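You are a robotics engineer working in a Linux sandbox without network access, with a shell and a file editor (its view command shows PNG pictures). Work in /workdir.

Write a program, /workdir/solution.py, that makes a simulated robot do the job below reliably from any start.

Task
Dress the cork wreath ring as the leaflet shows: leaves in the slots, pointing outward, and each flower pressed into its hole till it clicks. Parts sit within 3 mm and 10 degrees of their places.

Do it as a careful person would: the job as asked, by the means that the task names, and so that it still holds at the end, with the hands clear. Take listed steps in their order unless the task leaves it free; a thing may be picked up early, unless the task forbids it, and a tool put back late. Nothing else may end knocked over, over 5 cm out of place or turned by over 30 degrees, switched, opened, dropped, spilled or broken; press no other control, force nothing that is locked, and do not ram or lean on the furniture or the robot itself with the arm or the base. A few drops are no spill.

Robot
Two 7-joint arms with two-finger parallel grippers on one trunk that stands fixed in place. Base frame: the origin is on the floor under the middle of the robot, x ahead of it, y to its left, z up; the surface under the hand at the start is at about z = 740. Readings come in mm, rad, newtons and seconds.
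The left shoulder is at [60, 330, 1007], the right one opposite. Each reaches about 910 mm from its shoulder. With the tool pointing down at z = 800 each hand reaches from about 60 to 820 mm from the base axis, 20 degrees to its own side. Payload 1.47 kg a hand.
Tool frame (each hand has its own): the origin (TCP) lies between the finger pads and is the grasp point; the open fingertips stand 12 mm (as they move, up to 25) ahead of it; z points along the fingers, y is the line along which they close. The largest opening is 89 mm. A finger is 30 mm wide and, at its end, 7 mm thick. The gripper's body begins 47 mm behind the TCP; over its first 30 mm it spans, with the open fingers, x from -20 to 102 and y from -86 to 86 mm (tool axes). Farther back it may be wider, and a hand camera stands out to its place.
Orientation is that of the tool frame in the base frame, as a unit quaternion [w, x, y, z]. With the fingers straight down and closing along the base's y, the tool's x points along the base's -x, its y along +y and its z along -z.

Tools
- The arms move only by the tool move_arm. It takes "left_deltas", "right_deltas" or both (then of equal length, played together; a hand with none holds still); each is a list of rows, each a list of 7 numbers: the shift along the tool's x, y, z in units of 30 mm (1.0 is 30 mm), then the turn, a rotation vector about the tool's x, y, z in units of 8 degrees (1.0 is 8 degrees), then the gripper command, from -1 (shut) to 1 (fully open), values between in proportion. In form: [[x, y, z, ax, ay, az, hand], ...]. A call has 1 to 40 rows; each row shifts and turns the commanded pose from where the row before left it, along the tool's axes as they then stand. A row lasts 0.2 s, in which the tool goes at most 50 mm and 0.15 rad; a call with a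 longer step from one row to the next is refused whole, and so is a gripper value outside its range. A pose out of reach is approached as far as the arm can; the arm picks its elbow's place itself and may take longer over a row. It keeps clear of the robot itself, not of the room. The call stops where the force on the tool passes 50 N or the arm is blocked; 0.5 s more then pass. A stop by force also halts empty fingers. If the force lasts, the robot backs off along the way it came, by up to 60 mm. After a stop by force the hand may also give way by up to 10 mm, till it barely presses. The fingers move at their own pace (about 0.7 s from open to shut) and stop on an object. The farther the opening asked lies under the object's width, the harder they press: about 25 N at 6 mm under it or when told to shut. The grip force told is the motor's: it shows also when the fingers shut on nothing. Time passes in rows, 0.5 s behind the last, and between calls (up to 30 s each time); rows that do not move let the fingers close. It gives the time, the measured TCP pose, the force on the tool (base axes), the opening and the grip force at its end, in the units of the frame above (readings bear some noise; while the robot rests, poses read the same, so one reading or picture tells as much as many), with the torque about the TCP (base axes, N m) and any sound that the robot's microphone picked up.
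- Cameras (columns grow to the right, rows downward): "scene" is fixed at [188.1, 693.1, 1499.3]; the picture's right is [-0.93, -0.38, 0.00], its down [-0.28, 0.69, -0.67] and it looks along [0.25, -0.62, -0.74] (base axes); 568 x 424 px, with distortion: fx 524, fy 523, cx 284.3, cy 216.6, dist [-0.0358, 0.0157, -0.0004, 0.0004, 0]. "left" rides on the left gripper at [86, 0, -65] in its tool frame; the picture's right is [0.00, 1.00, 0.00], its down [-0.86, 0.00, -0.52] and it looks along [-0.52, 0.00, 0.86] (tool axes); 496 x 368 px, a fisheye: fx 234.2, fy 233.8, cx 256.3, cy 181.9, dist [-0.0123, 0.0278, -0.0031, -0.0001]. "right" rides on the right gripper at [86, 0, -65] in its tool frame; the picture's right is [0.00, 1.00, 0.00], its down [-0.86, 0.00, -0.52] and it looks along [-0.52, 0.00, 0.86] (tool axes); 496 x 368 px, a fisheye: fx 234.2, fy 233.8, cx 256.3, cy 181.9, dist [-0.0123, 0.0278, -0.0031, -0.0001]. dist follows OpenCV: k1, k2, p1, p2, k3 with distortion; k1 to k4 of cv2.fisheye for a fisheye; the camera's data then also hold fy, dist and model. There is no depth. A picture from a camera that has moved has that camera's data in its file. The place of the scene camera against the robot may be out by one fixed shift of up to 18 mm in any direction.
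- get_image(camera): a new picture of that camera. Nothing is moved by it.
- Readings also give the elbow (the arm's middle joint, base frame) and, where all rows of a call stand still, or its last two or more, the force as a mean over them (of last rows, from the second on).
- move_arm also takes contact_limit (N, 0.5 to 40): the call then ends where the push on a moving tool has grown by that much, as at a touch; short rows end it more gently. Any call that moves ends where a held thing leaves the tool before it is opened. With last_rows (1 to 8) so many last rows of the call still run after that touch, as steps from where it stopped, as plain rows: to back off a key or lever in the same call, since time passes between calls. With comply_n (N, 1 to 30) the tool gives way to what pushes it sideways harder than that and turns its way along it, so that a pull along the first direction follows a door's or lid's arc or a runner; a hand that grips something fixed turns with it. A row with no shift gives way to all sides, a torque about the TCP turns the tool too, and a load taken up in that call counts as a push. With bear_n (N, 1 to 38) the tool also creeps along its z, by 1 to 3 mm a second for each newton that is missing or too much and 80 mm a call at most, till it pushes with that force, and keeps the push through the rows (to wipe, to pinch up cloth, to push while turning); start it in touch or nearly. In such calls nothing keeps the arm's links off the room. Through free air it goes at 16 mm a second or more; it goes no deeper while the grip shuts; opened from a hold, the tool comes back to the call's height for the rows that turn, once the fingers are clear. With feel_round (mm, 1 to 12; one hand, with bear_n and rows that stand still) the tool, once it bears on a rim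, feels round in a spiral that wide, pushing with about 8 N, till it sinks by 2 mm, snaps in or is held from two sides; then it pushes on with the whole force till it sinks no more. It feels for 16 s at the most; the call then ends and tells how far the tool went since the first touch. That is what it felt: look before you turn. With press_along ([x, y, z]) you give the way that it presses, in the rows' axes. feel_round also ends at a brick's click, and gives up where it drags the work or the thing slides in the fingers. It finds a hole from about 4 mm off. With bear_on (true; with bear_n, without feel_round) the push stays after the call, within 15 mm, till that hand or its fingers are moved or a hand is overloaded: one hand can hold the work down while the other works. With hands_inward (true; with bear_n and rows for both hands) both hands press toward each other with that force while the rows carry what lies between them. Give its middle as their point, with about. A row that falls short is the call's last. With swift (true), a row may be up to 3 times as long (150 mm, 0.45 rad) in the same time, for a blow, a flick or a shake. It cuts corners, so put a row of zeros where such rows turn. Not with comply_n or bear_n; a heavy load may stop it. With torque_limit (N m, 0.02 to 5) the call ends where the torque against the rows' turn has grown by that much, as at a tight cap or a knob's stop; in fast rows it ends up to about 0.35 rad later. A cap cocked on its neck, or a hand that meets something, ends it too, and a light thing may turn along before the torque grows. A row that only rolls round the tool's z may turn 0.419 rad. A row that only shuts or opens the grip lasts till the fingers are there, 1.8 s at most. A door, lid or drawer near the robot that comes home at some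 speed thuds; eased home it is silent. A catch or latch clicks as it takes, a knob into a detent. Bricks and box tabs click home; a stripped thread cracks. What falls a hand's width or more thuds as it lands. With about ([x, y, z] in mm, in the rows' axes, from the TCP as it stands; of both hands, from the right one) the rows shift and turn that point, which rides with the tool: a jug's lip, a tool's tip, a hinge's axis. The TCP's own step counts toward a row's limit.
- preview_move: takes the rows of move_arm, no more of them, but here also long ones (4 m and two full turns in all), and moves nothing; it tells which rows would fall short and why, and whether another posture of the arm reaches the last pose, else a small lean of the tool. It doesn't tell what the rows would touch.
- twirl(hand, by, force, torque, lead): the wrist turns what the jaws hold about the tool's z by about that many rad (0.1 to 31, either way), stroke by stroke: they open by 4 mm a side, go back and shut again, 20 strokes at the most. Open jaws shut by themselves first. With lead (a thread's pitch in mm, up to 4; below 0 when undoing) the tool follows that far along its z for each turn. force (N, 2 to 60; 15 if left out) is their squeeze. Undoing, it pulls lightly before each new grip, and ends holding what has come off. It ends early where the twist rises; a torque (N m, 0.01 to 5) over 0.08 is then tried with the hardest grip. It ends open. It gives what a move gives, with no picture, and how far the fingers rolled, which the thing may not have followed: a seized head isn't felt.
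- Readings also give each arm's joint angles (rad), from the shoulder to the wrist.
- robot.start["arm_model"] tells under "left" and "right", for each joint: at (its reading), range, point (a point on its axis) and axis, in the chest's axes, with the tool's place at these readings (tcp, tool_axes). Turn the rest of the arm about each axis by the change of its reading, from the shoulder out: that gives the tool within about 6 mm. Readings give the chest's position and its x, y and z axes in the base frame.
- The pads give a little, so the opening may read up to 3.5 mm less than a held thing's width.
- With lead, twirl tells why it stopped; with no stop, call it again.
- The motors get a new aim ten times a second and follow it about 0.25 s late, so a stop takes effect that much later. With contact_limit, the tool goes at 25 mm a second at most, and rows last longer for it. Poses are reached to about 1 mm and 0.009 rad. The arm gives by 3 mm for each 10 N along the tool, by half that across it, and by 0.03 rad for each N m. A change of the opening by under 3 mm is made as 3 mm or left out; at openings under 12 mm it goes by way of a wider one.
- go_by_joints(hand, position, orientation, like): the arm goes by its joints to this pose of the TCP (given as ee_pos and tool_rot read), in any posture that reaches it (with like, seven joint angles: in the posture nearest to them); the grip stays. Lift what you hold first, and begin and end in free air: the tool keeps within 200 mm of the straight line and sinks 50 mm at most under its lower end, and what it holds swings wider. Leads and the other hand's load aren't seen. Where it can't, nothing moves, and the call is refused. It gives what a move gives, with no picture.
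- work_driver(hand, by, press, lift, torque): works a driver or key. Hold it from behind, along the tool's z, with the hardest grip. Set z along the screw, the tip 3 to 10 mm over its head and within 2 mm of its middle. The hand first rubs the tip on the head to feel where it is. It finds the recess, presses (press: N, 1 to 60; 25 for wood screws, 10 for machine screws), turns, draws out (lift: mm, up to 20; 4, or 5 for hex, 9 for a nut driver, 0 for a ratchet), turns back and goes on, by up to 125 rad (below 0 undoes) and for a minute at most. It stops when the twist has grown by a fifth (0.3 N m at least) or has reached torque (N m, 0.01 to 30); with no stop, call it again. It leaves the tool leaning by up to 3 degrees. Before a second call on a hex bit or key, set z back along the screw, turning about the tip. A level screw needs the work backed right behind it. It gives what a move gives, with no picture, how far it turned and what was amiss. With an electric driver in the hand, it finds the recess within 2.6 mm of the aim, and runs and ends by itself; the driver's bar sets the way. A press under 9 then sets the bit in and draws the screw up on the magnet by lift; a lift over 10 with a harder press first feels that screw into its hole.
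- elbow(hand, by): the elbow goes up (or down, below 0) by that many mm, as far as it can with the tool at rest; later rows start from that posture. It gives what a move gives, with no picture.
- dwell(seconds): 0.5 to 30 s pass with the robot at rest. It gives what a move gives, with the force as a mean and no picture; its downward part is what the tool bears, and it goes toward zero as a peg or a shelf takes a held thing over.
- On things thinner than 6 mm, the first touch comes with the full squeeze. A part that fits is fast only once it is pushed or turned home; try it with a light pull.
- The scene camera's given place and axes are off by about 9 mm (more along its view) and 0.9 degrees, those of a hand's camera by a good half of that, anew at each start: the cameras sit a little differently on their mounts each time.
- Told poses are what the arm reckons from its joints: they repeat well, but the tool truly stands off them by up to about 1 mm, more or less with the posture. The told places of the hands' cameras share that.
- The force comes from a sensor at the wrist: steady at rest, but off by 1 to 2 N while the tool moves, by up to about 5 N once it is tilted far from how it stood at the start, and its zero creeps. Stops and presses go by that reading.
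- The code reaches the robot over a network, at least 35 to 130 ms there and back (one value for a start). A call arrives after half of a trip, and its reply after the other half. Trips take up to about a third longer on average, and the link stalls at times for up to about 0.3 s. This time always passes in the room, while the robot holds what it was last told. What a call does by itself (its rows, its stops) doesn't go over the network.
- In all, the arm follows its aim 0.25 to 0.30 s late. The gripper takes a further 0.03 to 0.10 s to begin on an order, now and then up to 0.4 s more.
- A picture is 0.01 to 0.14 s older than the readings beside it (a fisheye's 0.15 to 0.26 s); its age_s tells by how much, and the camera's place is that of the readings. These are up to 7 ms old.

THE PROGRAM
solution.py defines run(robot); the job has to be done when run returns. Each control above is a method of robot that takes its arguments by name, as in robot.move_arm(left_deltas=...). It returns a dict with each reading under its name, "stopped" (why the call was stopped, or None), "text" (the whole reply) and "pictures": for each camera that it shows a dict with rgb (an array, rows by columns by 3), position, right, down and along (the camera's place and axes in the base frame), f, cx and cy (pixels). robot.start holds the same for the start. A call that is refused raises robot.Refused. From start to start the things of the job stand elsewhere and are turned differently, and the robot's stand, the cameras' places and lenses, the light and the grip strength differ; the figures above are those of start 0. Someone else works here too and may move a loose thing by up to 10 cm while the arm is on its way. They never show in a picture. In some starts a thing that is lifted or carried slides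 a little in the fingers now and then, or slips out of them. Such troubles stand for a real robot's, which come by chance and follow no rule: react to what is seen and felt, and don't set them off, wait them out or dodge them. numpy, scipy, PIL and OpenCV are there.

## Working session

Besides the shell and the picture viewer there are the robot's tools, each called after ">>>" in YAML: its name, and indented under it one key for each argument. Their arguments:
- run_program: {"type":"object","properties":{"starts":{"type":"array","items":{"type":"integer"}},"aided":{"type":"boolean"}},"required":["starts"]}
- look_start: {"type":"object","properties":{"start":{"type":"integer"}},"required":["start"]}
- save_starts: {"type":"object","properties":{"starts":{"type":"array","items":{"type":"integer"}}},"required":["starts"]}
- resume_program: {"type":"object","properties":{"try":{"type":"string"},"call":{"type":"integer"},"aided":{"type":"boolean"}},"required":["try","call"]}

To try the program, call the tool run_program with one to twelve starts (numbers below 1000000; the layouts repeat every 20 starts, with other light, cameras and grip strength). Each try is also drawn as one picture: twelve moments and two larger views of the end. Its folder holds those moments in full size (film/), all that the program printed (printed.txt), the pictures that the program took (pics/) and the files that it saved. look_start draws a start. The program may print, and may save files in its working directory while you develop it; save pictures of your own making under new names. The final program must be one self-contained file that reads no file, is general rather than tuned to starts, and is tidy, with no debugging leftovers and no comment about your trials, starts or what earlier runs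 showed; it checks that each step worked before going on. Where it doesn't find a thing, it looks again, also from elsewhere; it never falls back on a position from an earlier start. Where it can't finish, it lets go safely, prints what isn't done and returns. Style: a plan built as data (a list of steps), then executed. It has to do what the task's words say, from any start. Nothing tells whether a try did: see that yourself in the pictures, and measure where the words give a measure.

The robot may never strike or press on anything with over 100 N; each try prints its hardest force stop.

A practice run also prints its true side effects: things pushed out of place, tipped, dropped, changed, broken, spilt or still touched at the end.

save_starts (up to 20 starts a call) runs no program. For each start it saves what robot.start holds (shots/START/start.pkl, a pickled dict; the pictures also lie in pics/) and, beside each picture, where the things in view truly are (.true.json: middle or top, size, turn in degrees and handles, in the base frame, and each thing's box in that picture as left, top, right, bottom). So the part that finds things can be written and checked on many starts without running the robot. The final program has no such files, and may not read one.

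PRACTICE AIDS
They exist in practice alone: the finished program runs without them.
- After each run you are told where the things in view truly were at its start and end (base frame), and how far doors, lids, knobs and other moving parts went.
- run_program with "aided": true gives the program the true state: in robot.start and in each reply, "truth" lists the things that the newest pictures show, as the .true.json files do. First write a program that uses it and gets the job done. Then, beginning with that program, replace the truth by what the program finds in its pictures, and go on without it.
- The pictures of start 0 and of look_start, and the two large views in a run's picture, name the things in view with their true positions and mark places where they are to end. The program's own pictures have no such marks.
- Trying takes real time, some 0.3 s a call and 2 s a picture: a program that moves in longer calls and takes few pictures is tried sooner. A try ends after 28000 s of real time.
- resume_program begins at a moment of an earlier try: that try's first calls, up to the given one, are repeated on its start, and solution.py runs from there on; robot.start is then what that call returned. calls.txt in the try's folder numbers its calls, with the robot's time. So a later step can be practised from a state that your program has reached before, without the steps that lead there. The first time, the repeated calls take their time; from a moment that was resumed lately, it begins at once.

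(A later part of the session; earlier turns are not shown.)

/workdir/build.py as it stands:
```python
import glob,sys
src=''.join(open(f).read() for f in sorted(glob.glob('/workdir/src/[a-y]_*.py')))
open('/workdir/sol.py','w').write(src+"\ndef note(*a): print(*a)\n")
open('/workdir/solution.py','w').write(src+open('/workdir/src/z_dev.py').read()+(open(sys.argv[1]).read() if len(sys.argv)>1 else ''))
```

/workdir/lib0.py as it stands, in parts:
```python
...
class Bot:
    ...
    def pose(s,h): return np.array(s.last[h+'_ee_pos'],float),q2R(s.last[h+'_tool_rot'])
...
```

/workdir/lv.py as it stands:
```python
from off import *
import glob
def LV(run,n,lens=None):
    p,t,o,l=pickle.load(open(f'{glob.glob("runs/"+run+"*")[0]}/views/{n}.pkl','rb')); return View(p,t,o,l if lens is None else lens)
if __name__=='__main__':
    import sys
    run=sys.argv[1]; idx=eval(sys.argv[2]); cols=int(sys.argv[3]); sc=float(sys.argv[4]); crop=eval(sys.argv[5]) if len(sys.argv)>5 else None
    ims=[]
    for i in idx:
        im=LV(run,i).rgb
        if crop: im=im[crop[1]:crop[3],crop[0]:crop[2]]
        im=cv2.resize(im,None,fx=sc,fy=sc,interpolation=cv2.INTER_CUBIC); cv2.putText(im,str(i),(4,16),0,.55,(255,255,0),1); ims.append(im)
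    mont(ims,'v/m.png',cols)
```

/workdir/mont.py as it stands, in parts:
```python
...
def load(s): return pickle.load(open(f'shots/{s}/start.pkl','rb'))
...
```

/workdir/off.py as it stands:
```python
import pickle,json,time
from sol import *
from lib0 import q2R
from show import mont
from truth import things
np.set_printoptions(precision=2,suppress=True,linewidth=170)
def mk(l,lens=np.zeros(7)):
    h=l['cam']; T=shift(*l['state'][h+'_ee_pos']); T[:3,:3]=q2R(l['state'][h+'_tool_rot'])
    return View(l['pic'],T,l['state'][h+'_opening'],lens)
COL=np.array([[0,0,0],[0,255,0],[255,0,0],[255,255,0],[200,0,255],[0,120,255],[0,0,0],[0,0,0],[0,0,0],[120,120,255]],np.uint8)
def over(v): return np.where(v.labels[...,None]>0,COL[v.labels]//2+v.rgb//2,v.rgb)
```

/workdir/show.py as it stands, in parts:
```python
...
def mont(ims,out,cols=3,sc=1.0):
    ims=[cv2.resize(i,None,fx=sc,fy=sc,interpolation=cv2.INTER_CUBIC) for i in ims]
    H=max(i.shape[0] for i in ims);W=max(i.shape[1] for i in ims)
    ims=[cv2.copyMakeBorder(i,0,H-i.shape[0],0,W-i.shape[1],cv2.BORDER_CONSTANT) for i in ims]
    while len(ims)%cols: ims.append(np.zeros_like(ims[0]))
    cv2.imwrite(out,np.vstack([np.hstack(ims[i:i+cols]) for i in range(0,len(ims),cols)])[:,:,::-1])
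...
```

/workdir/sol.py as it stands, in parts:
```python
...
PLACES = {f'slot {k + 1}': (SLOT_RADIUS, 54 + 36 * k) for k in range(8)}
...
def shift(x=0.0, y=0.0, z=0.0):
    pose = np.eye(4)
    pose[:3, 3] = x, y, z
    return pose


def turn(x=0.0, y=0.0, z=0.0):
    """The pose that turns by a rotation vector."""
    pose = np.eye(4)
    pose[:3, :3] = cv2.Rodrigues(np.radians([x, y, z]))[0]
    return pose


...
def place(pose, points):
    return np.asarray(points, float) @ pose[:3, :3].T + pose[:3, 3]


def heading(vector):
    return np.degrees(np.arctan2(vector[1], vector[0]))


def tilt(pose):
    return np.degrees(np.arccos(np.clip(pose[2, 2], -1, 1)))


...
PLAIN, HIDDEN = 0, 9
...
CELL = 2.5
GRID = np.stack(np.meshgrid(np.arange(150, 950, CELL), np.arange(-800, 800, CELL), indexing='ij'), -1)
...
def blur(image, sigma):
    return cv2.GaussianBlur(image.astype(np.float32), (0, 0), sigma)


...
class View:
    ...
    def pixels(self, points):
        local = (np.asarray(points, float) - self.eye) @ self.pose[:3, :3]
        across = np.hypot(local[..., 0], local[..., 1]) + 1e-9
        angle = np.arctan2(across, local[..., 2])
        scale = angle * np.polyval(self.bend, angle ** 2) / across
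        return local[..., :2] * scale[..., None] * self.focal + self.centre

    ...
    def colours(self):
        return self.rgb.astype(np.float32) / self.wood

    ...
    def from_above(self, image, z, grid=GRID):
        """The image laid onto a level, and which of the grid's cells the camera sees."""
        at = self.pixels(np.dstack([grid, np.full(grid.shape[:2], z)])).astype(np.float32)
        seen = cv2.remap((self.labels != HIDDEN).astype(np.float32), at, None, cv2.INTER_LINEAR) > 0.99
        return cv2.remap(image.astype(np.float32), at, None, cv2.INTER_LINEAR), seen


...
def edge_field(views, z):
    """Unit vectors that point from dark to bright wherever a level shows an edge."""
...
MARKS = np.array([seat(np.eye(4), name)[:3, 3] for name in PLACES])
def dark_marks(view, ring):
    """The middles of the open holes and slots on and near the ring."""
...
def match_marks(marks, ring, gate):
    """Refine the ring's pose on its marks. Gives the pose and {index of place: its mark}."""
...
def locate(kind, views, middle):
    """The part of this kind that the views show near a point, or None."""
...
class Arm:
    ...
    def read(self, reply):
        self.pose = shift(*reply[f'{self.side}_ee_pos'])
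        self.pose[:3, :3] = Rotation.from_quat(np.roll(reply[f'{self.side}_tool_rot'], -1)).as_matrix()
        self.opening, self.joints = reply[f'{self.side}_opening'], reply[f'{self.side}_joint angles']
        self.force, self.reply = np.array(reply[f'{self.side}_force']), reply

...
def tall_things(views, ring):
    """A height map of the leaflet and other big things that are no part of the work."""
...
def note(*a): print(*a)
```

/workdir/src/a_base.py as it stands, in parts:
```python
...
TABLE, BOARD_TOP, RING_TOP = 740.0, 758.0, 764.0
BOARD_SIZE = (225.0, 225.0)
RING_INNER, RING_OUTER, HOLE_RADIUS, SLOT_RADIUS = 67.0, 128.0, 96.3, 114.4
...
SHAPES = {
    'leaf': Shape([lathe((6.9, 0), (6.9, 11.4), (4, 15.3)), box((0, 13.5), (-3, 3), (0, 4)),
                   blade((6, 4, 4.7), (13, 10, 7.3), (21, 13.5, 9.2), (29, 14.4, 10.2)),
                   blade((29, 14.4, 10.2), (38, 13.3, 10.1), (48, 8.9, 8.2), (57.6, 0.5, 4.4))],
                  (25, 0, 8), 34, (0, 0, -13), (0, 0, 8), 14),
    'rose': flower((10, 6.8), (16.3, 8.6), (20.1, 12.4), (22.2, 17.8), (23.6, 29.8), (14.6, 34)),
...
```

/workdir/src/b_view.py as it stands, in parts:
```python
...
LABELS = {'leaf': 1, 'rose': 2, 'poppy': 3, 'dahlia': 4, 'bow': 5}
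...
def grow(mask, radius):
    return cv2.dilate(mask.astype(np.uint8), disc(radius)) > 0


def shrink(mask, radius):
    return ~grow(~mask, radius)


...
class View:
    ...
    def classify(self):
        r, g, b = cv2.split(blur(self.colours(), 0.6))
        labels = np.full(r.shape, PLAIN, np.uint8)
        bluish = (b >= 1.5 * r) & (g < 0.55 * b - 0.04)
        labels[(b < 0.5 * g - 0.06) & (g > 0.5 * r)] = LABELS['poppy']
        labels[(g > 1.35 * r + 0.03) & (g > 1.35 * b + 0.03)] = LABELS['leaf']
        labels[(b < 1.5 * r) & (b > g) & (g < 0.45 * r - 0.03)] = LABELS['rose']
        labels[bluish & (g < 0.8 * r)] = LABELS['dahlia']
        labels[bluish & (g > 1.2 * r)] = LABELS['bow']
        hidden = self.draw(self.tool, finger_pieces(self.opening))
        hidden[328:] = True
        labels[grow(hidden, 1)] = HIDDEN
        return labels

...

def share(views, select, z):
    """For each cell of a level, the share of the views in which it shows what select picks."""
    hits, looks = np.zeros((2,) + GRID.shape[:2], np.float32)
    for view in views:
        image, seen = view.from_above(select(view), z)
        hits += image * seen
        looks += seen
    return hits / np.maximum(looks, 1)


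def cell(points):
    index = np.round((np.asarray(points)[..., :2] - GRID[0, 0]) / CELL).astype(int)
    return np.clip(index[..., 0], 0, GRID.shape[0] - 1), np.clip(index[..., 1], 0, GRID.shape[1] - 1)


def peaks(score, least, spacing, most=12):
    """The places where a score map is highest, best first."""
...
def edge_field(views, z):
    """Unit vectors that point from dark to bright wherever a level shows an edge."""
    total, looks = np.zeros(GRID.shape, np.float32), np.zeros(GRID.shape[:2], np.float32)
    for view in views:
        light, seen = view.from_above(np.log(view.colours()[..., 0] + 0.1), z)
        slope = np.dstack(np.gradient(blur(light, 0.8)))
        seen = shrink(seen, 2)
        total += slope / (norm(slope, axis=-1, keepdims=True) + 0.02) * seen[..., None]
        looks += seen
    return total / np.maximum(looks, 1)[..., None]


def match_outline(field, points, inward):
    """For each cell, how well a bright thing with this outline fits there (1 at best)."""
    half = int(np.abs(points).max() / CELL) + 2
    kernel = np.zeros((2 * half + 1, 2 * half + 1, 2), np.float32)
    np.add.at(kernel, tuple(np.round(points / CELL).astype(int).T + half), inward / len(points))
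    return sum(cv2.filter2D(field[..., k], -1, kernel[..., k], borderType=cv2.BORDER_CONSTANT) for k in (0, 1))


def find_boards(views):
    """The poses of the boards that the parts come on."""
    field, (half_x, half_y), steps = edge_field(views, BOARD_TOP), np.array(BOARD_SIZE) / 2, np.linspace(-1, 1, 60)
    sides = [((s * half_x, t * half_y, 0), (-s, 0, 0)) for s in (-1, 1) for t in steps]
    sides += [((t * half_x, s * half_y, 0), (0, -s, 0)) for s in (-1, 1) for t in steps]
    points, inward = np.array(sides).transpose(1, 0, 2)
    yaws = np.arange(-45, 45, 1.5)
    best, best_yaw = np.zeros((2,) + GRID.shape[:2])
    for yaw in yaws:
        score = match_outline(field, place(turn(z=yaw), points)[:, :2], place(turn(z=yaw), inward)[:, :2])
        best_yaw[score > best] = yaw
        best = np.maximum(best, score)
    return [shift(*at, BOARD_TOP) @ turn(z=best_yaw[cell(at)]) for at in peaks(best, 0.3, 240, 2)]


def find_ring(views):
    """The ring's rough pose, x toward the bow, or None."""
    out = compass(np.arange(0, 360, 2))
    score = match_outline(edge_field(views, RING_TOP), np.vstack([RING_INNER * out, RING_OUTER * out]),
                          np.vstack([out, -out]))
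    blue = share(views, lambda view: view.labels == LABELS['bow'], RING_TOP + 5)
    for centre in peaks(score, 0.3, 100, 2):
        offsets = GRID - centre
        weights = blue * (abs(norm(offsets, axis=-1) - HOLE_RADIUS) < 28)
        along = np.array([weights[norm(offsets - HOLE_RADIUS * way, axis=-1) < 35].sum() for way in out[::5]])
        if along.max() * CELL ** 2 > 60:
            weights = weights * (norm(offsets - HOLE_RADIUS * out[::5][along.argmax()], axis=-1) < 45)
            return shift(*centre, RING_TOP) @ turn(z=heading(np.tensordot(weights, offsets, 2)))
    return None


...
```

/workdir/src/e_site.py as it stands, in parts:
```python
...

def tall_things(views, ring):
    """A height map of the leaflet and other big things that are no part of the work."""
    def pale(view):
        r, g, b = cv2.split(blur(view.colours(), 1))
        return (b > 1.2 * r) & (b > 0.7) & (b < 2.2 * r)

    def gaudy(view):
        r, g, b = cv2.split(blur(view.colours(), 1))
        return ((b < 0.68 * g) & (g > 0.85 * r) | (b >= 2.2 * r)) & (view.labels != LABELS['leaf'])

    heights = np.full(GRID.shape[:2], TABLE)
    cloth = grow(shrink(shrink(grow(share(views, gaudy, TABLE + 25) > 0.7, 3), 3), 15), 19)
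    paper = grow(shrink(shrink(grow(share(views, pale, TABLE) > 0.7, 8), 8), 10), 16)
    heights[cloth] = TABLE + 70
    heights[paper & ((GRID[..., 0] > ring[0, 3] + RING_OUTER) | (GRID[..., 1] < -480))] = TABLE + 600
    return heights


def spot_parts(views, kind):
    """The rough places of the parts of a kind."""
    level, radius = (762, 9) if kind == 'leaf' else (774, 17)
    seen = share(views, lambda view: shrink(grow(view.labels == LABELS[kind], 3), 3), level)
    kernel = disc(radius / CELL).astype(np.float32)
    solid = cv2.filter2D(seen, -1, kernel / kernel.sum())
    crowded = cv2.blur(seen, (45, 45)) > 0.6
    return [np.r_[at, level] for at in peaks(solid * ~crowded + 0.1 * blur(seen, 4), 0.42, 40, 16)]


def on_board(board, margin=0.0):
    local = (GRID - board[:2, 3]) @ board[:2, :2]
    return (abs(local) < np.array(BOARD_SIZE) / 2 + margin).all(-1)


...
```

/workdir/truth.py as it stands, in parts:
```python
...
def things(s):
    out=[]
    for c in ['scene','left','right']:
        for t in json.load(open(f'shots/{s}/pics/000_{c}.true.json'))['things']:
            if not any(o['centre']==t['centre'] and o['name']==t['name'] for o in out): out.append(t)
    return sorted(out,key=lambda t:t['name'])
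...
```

View /workdir/v/m.png

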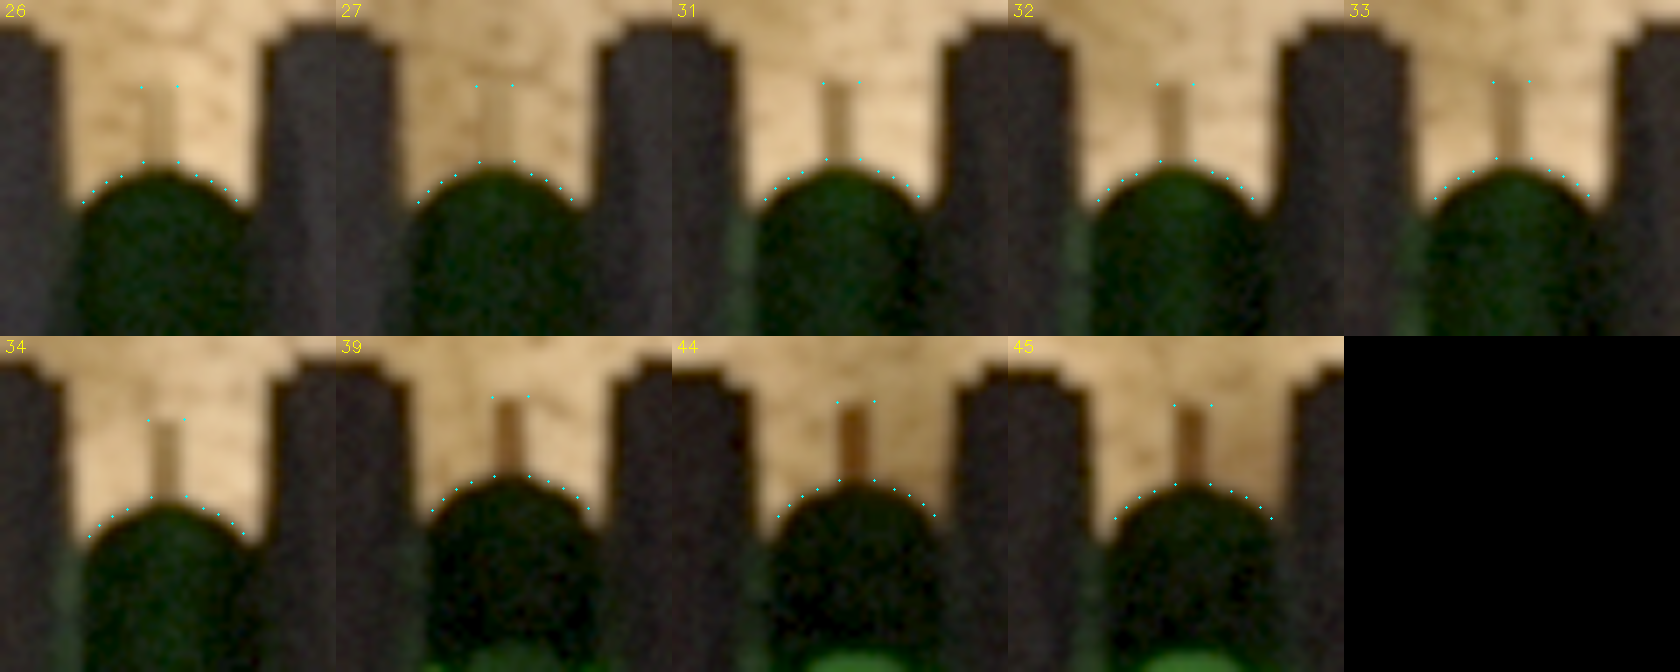

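```bash
cd /workdir; cat > t13.py <<'EOF'
from lv import *
ring=shift(457.1,57.5,764)@turn(z=-80.7)
ims=[]
for n in (26,27,31,44,54,84,85,64):
    v=LV('013',n); m=dark_marks(v,ring); r,pairs=match_marks(m,ring,12)
    print(n,len(m),{list(PLACES)[k][0]+list(PLACES)[k][-1]:tuple((p-place(r,MARKS[k]))[:2].round(1).tolist()) for k,p in pairs.items()},r[:2,3],round(heading(r[:,0]),1))
    im=v.rgb.copy()
    for q in v.pixels(m): cv2.circle(im,tuple(q.round().astype(int)),7,(0,255,255),1)
    ims.append(im[40:330,60:450])
mont(ims,'v/m.png',4)
V=[LV('013',n) for n in (90,91,92)]
locate('dahlia',V,np.array([423,-160,774.])); print([(round(p.quality,3),round(tilt(p.pose)),p.pose[:3,3]) for p in locate.found])
EOF
python3 t13.py
```

```text
26 10 {'s2': (0.0, -0.1), 's3': (0.0, -0.3), 's4': (0.2, -0.6), 's8': (0.9, 0.2), 'h1': (-0.4, 0.2), 'h2': (-0.4, 0.4), 'h3': (-0.3, 0.1), 'h4': (-0.2, -0.5), 'h9': (0.5, 0.7)} [457.1  56.5] -80.7
27 7 {'s2': (0.3, -0.1), 's3': (0.0, -0.0), 's4': (0.0, -0.3), 's8': (0.3, 0.2), 'h3': (-0.4, 0.1), 'h4': (-0.3, -0.3), 'h9': (0.0, 0.5)} [457.41  56.36] -80.6
31 7 {'s3': (-0.1, 0.1), 's4': (0.0, -0.1), 's5': (0.2, -0.1), 'h1': (-0.2, 0.4), 'h4': (-0.1, -0.0), 'h5': (0.1, -0.3)} [457.03  56.58] -80.7
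44 9 {'s5': (0.1, -0.2), 's6': (-0.1, 0.0), 's7': (0.0, 0.2), 'h2': (-0.5, 0.5), 'h3': (-0.3, 0.0), 'h4': (-0.1, -0.2), 'h5': (0.1, -0.3), 'h6': (0.2, -0.1), 'h7': (0.4, 0.1)} [456.61  57.2 ] -80.6
54 5 {'s5': (-0.1, -0.3), 's8': (-0.6, -0.4), 'h3': (0.1, 0.1), 'h4': (0.3, 0.3), 'h5': (0.1, 0.2)} [456.71  58.32] -80.5
84 2 {'s5': (-0.1, -0.4), 'h6': (0.1, 0.4)} [455.47  60.37] -81.5
85 2 {'s5': (-0.2, -0.4), 'h6': (0.2, 0.4)} [455.54  59.8 ] -81.6
64 9 {'s1': (-1.2, -0.0), 's6': (0.1, -0.4), 's7': (0.3, 0.0), 's8': (0.1, 0.0), 'h2': (-0.4, 0.8), 'h3': (0.0, 0.5), 'h4': (0.5, 0.0), 'h6': (0.8, -0.0), 'h9': (-1.9, -2.1)} [457.72  58.03] -80.6
[(np.float64(0.944), 180, array([ 423.38, -159.89,  792.44])), (np.float64(0.942), 0, array([ 423.46, -159.94,  757.73])), (np.float64(0.917), 54, array([ 410.97, -166.74,  764.07])), (np.float64(0.903), 54, array([ 425.08, -174.09,  764.23])), (np.float64(0.877), 88, array([ 419.92, -177.48,  774.4 ])), (np.float64(0.866), 88, array([ 431.82, -142.89,  774.74]))]
```

View /workdir/v/m.png

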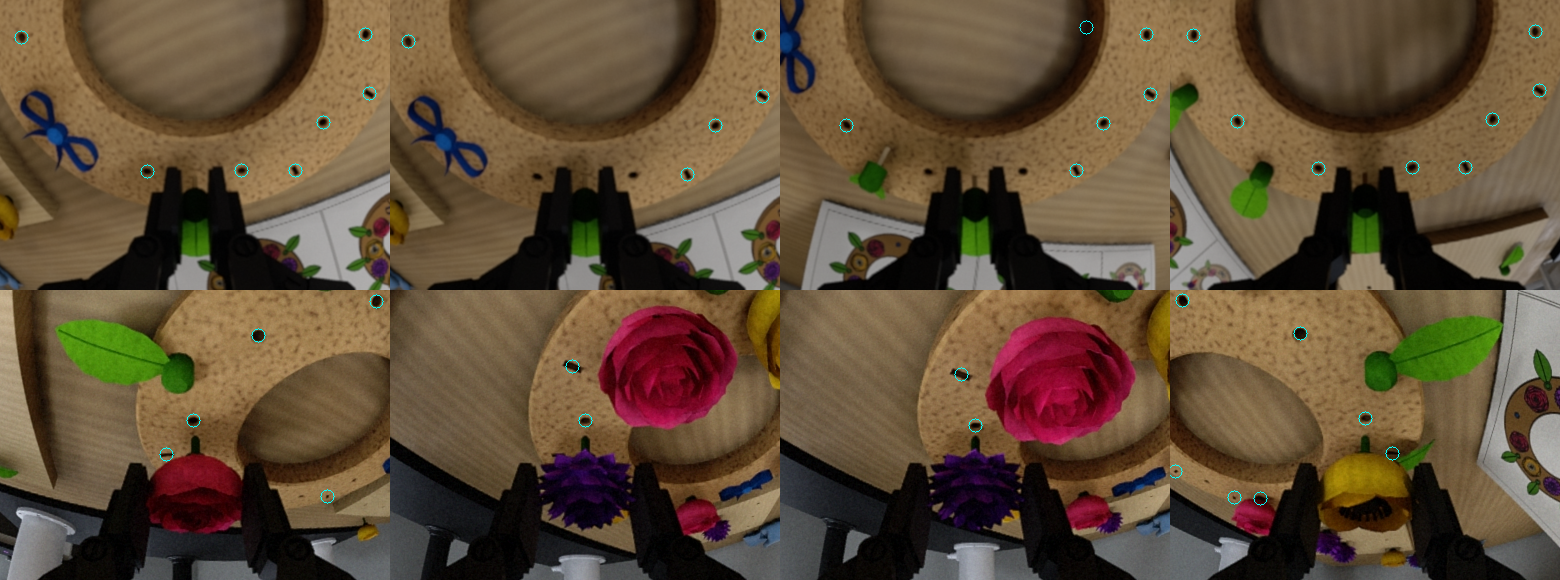

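```bash
cd /workdir; cat > t14.py <<'EOF'
from lv import *
import sys
def mosaic(V,z):
    tot=np.zeros(GRID.shape[:2]+(3,));n=np.zeros(GRID.shape[:2])
    for v in V:
        im,seen=v.from_above(v.colours()*[150,115,75],z); w=seen/norm(np.dstack([GRID,np.full(GRID.shape[:2],z)])-v.eye,axis=-1)**4
        tot+=im*w[...,None]; n+=w
    return np.clip(tot/(n[...,None]+1e-20),0,255).astype(np.uint8)
def px(p): return tuple(np.round((np.asarray(p)[:2]-GRID[0,0])/CELL).astype(int)[::-1].tolist())
if __name__=='__main__':
  V=[LV('013',n) for n in range(12,20)]
  ring=shift(457.1,57.5,764)@turn(z=-80.7)
  m=mosaic(V,758); t=tall_things(V,ring)
  f=edge_field(V,758); e=np.dstack([128+120*f[...,0],128+120*f[...,1],np.full(f.shape[:2],128)]).astype(np.uint8)
  m2=m.copy(); m2[t>750]//=2
  mont([x[::-1,::-1] for x in (m2,e)],'v/m.png',1,2)
EOF
python3 t14.py
```

```text
(no output)
```

View /workdir/v/m.png

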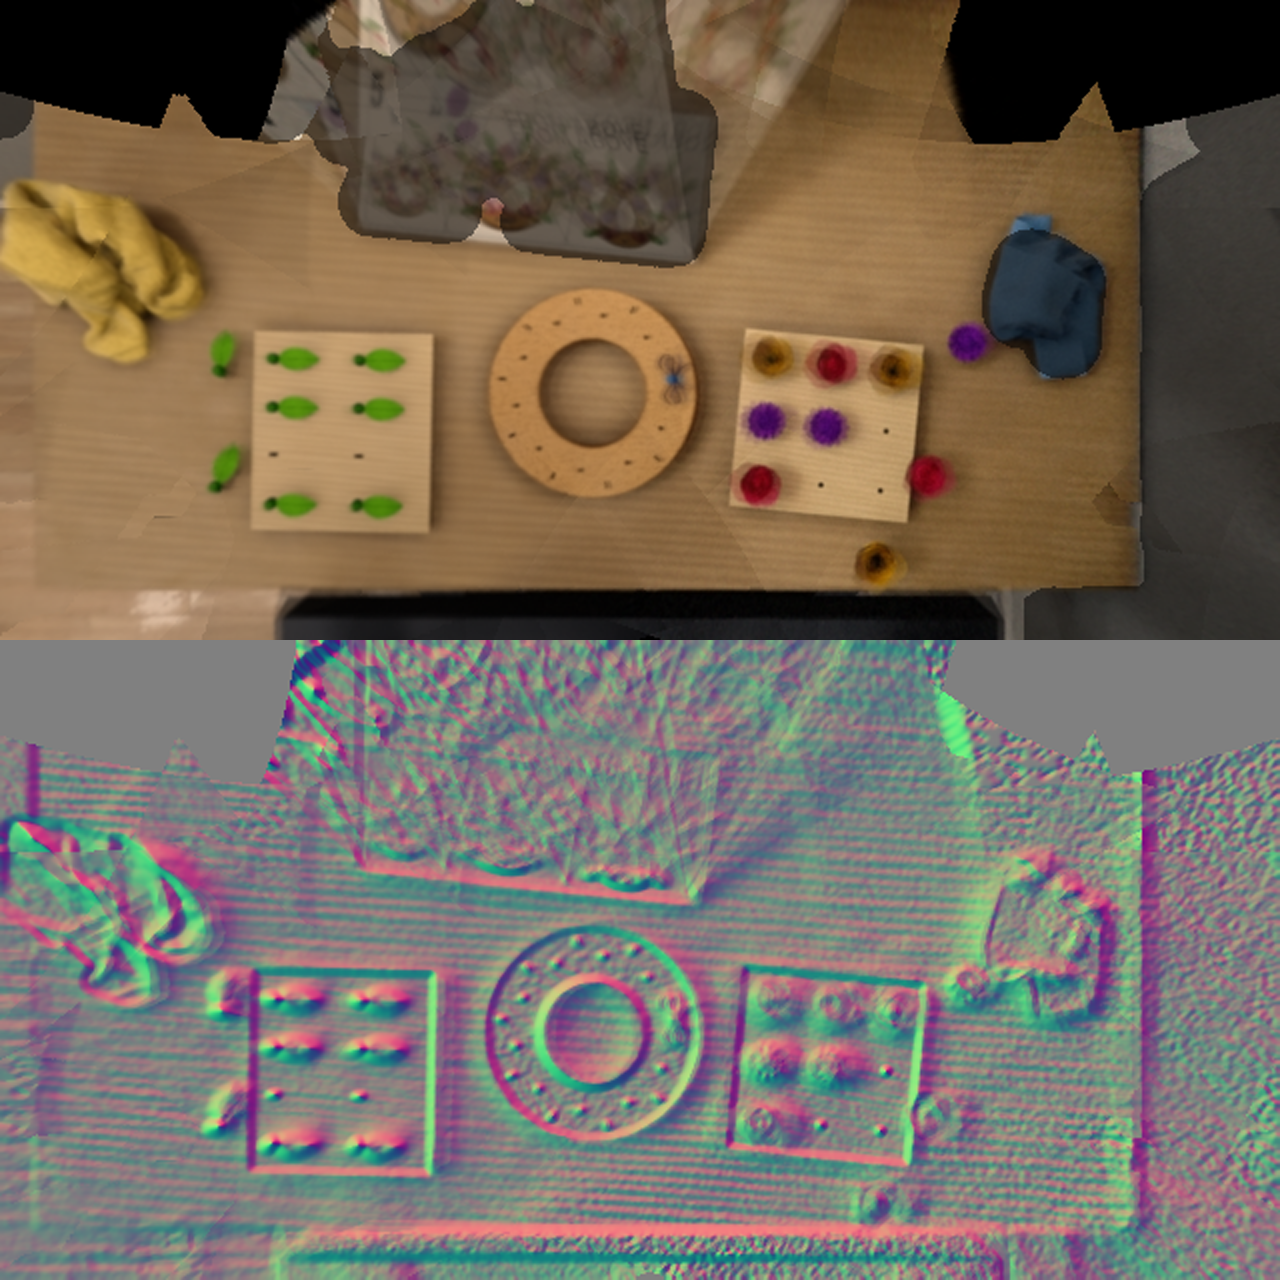

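```bash
cd /workdir
cat > t15.py <<'EOF'
from t14 import *
LENS=pickle.load(open('lens.pkl','rb')); print(list(LENS)[:4])
V=[LV('013',n) for n in range(12,20)]
def stat(V,pts):
    for p in pts:
        c=[]
        for v in V:
            u=v.pixels(p).round().astype(int)
            if 5<u[0]<490 and 5<u[1]<320 and v.labels[u[1],u[0]]!=HIDDEN and np.dot(p-v.eye,v.pose[:3,2])>100: c.append(v.colours()[u[1]-2:u[1]+3,u[0]-2:u[0]+3].mean((0,1)))
        print(p,[ (round(float(x[1]/x[0]),2),round(float(x[2]/x[1]),2),round(float(x[0]),1)) for x in c])
stat(V,np.array([[620,660,770.],[577,630,770],[660,720,770],[560,560,740],[400,380,758],[450,-60,740],[500,-700,740],[250,700,740]]))
for s in (1,3,13,17,7,15):
    L=pickle.load(open(f'runs/008_start{s}/log.pkl','rb')); print(s,[(l['tag'],l['cam']) for l in L if 'survey' in l['tag']])
    break
EOF
python3 t15.py
```

```text
[(1, 'left'), (1, 'right'), (3, 'left'), (3, 'right')]
[620. 660. 770.] [(0.95, 0.46, 0.7), (0.92, 0.39, 0.6)]
[577. 630. 770.] [(0.93, 0.4, 0.6), (0.95, 0.41, 0.6), (0.96, 0.38, 0.6)]
[660. 720. 770.] [(1.01, 0.76, 0.9), (0.97, 0.52, 0.9)]
[560. 560. 740.] [(1.02, 0.92, 1.0), (0.99, 0.98, 0.9), (1.0, 1.03, 0.9), (1.0, 1.01, 0.9), (1.01, 0.98, 0.9)]
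[400. 380. 758.] [(1.07, 1.08, 1.3), (1.05, 1.12, 1.3), (1.04, 1.05, 1.2), (1.05, 1.08, 1.2), (1.06, 1.1, 1.3)]
[450. -60. 740.] [(0.95, 0.88, 1.2), (0.69, 0.55, 0.6), (0.8, 0.63, 0.8), (0.95, 0.88, 1.3), (0.91, 1.0, 0.9), (0.92, 1.08, 0.8), (0.87, 0.87, 0.8)]
[ 500. -700.  740.] [(1.2, 1.38, 0.7), (1.22, 1.39, 0.7), (1.24, 1.42, 0.8)]
[250. 700. 740.] [(1.04, 1.12, 1.1), (1.04, 1.11, 1.1), (1.03, 1.09, 1.0), (1.05, 1.09, 1.1)]
1 [('survey', 'right'), ('survey', 'right'), ('survey', 'left'), ('survey', 'left')]
```

```bash
cd /workdir; python3 - <<'EOF'
p='src/b_view.py'; s=open(p).read()
s=s.replace('''        hidden[328:] = True
''','''        rows, columns = np.indices(hidden.shape)
        hidden |= (rows >= 328) | (np.hypot(columns - self.centre[0], rows - self.centre[1]) > 1.06 * self.focal[0])
''')
a=s.index("def share("); b=s.index("def cell(")
s=s[:a]+'''def trust(view):
    """How much a view counts in each cell: the nearer, the more."""
    return (1 + (norm(GRID - view.eye[:2], axis=-1) / 400) ** 2) ** -3


def share(views, select, z):
    """For each cell of a level, the share of the views in which it shows what select picks."""
    hits, looks = np.zeros((2,) + GRID.shape[:2], np.float32)
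    for view in views:
        image, seen = view.from_above(select(view), z)
        hits += image * seen * trust(view)
        looks += seen * trust(view)
    return hits / np.maximum(looks, 0.05)


'''+s[b:]
s=s.replace('''        seen = shrink(seen, 2)
        total += slope / (norm(slope, axis=-1, keepdims=True) + 0.02) * seen[..., None]
        looks += seen
    return total / np.maximum(looks, 1)[..., None]''','''        weight = shrink(seen, 2) * trust(view)
        total += slope / (norm(slope, axis=-1, keepdims=True) + 0.02) * weight[..., None]
        looks += weight
    return total / np.maximum(looks, 0.05)[..., None]''')
a=s.index("def find_boards("); b=s.index("def find_ring(")
s=s[:a]+'''Board = namedtuple('Board', 'pose half')


def find_boards(views):
    """The two boards that the parts come on, as far as they are to be seen."""
    field, steps, boards = edge_field(views, BOARD_TOP), np.linspace(-1, 1, 60), []
    for half, side in zip(BOARD_HALVES, (1, -1)):
        sides = [((s, t, 0), (-s, 0, 0)) for s in (-1, 1) for t in steps]
        sides += [((t, s, 0), (0, -s, 0)) for s in (-1, 1) for t in steps]
        points, inward = np.array(sides).transpose(1, 0, 2)
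        best, best_yaw = np.zeros((2,) + GRID.shape[:2])
        for yaw in np.arange(-30, 31, 1.5):
            score = match_outline(field, *(place(turn(z=yaw), p)[:, :2] for p in (points * (*half, 0), inward)))
            best_yaw[score > best] = yaw
            best = np.maximum(best, score)
        for at in peaks(best * (side * GRID[..., 1] > 0), 0.3, 0, 1):
            boards.append(Board(shift(*at, BOARD_TOP) @ turn(z=best_yaw[cell(at)]), half))
            note('board', at, best_yaw[cell(at)], best[cell(at)])
    return boards


'''+s[b:]
open(p,'w').write(s)
p='src/a_base.py'; s=open(p).read()
s=s.replace("BOARD_SIZE = (225.0, 225.0)","BOARD_HALVES = ((124.0, 111.5), (111.0, 111.0))")
open(p,'w').write(s)
p='src/e_site.py'; s=open(p).read()
a=s.index("    heights = np.full(GRID.shape[:2], TABLE)\n    cloth"); b=s.index("def spot_parts")
s=s[:a]+'''    cloth = grow(shrink(grow(share(views, gaudy, TABLE + 25) > 0.6, 2), 15), 15)
    paper = grow(shrink(grow(share(views, pale, TABLE) > 0.7, 16), 24), 10) & ~grow(cloth, 8)
    leaflet, wall = paper & (GRID[..., 0] > ring[0, 3] + RING_OUTER), paper & (GRID[..., 1] < -480)
    behind = CELL * cv2.distanceTransform(np.maximum.accumulate(leaflet).astype(np.uint8), cv2.DIST_L2, 5)
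    return TABLE + np.maximum.reduce([60.0 * cloth, 3 * behind, 600.0 * wall])


'''+s[b:]
s=s.replace('''    local = (GRID - board[:2, 3]) @ board[:2, :2]
    return (abs(local) < np.array(BOARD_SIZE) / 2 + margin).all(-1)''','''    local = (GRID - board.pose[:2, 3]) @ board.pose[:2, :2]
    return (abs(local) < np.array(board.half) + margin).all(-1)''')
open(p,'w').write(s)
EOF
python3 build.py; cat > t15.py <<'EOF'
from t14 import *
LENS=pickle.load(open('lens.pkl','rb'))
def show(V,ring):
    m=mosaic(V,758); t0=time.time(); t=tall_things(V,ring); B=find_boards(V)
    m[t>745]=m[t>745]//2+np.array([0,0,100],np.uint8); m[t>900]//=2
    for b in B: cv2.polylines(m,[np.array([px(place(b.pose,(x*b.half[0],y*b.half[1],0))) for x,y in((1,1),(1,-1),(-1,-1),(-1,1))])],True,(0,255,255))
    for k in SHAPES:
        for at in spot_parts(V,k): cv2.circle(m,px(at),11,COL[LABELS[k]].tolist() if t[cell(at)]==TABLE else (0,0,0))
    print(time.time()-t0)
    return m[::-1,::-1]
if __name__=='__main__':
  ims=[show([LV('013',n) for n in range(12,20)],shift(457.1,57.5,764))]
  for s in (1,3,13,17,7,15):
    L=pickle.load(open(f'runs/008_start{s}/log.pkl','rb')); V=[mk(l,LENS[s,l['cam']]) for l in L if 'survey' in l['tag']]
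    ims.append(show(V,shift(*[t for t in things(s) if 'ring' in t['name']][0]['centre'])))
  mont(ims,'v/m.png',2,1.1)
EOF
python3 t15.py
```

```text
board [410.  372.5] -1.5 0.8087186813354492
board [ 417.5 -232.5] -6.0 0.7842057943344116
5.007963418960571
board [402.5 327.5] -1.5 0.7893456220626831
board [ 432.5 -282.5] 7.5 0.787860631942749
4.809354066848755
board [455.  292.5] 0.0 0.7406185269355774
board [ 455. -350.] 0.0 0.7189927101135254
4.915134429931641
board [502.5 260. ] 7.5 0.8178084492683411
board [ 505. -350.] 0.0 0.7003933787345886
5.013962745666504
board [550.  372.5] 6.0 0.7956517338752747
board [ 555. -250.] 0.0 0.768480658531189
5.134607553482056
board [555.  387.5] 0.0 0.7578135132789612
board [ 555. -250.] 0.0 0.618360698223114
4.685609817504883
board [505. 240.] 0.0 0.7965742349624634
board [ 505. -400.] -1.5 0.6395936608314514
3.757246255874634
```

View /workdir/v/m.png

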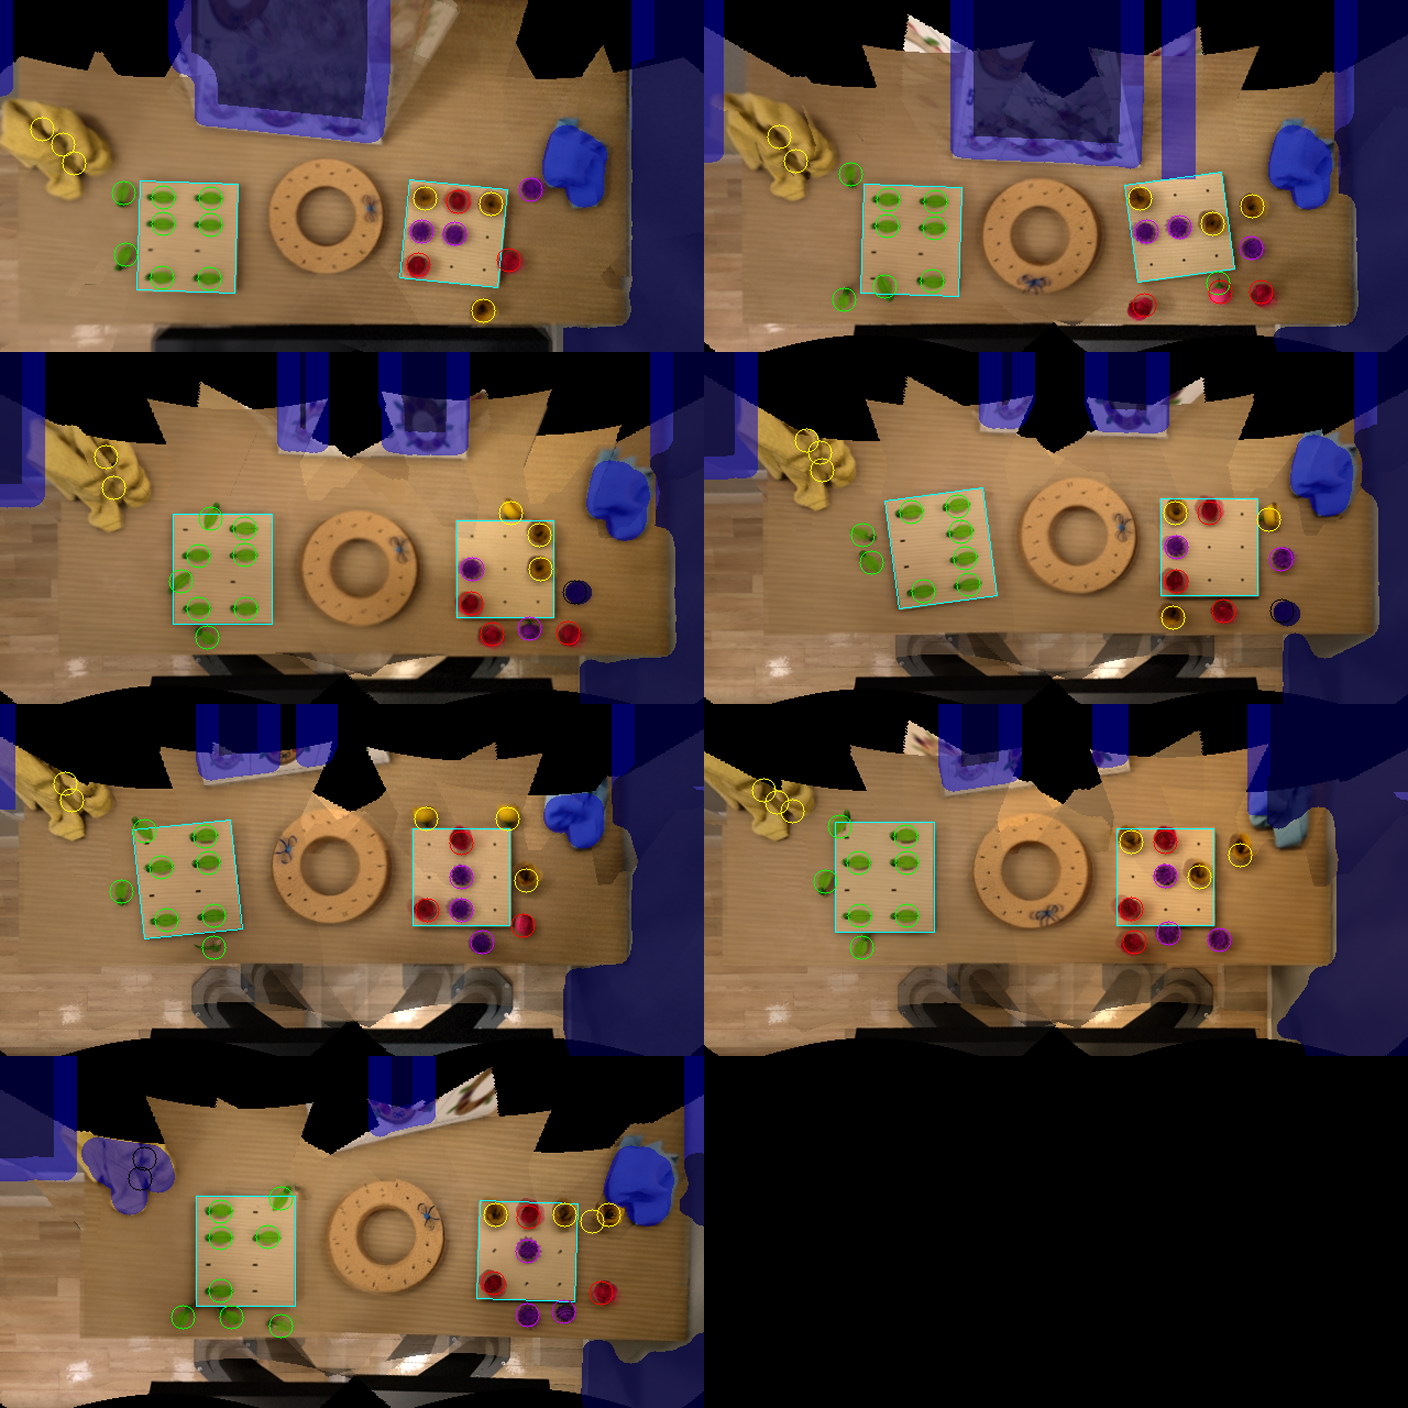

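```bash
cd /workdir; cat > t16.py <<'EOF'
from t14 import *
LENS=pickle.load(open('lens.pkl','rb'))
S=[[LV('013',n) for n in range(12,20)]]
for s in (1,3,13,17,7):
    L=pickle.load(open(f'runs/008_start{s}/log.pkl','rb')); S.append([mk(l,LENS[s,l['cam']]) for l in L if 'survey' in l['tag']])
ims=[]
def ratio(v):
    r,g,b=cv2.split(blur(v.colours(),1.5)); return np.clip(np.log((b+.03)/(np.sqrt(r*g)+.03)),-1,1)
for V in S:
    m=share(V,ratio,750); ims.append(cv2.applyColorMap(np.clip(128+m*170,0,255).astype(np.uint8),cv2.COLORMAP_JET)[::-1,::-1,::-1])
mont(ims,'v/m.png',2,1)
EOF
python3 t16.py
```

```text
(no output)
```

View /workdir/v/m.png

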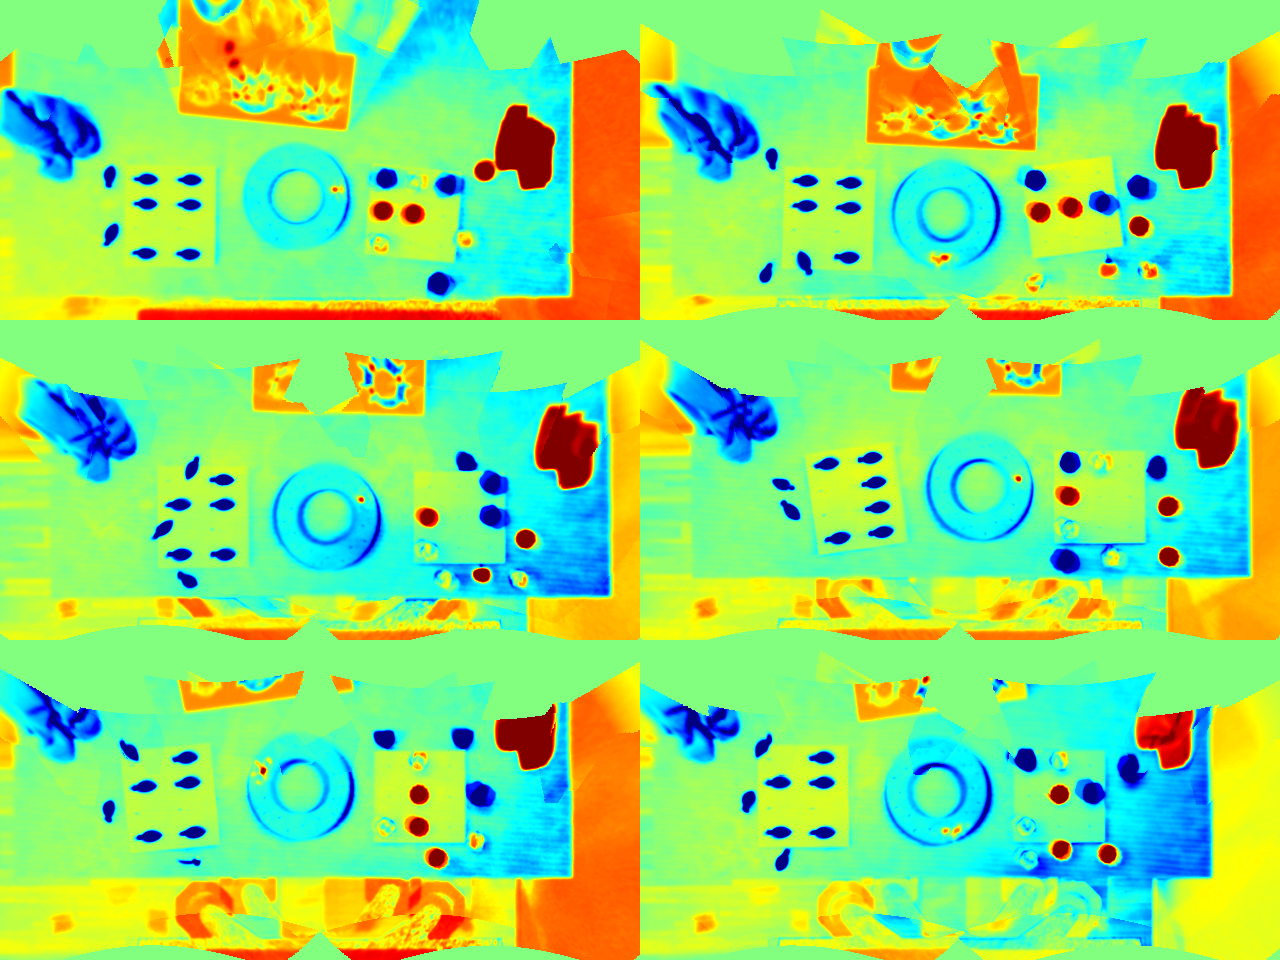

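```bash
cd /workdir; python3 - <<'EOF'
p='src/e_site.py'; s=open(p).read()
a=s.index("def tall_things("); b=s.index("def spot_parts")
s=s[:a]+'''def blueness(view):
    r, g, b = cv2.split(blur(view.colours(), 1.5))
    return np.clip(np.log((b + 0.03) / (np.sqrt(r * g) + 0.03)), -1, 1)


def tall_things(views, ring):
    """A height map of the table with the cloths, the leaflet that leans back, and the wall."""
    tint, (ahead, aside) = share(views, blueness, TABLE + 10), np.moveaxis(GRID - ring[:2, 3], -1, 0)
    cloth = grow(shrink((tint > 0.6) | (tint < -0.25) & (aside > 400), 14), 17)
    pale = (tint > 0.14) & ~cloth
    paper = grow(shrink(pale & (tint > 0.22) & (ahead > RING_OUTER) & (abs(aside) < 400), 3), 3)
    leaflet = np.maximum.accumulate(shrink(grow(paper, 16), 16))
    leaflet = grow(shrink(leaflet, 20), 22)
    behind = CELL * cv2.distanceTransform(leaflet.astype(np.uint8), cv2.DIST_L2, 5)
    wall = (pale[abs(ahead[:, 0]) < 150].mean(0) > 0.6) & (aside[0] < -550)
    wall = grow(np.maximum.accumulate(wall[::-1])[None, ::-1], 12)
    return TABLE + np.maximum(np.maximum(60 * cloth, 3 * behind), 600 * wall)


'''+s[b:]
open(p,'w').write(s)
EOF
python3 build.py; python3 t15.py >/dev/null
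```

```text
(no output)
```

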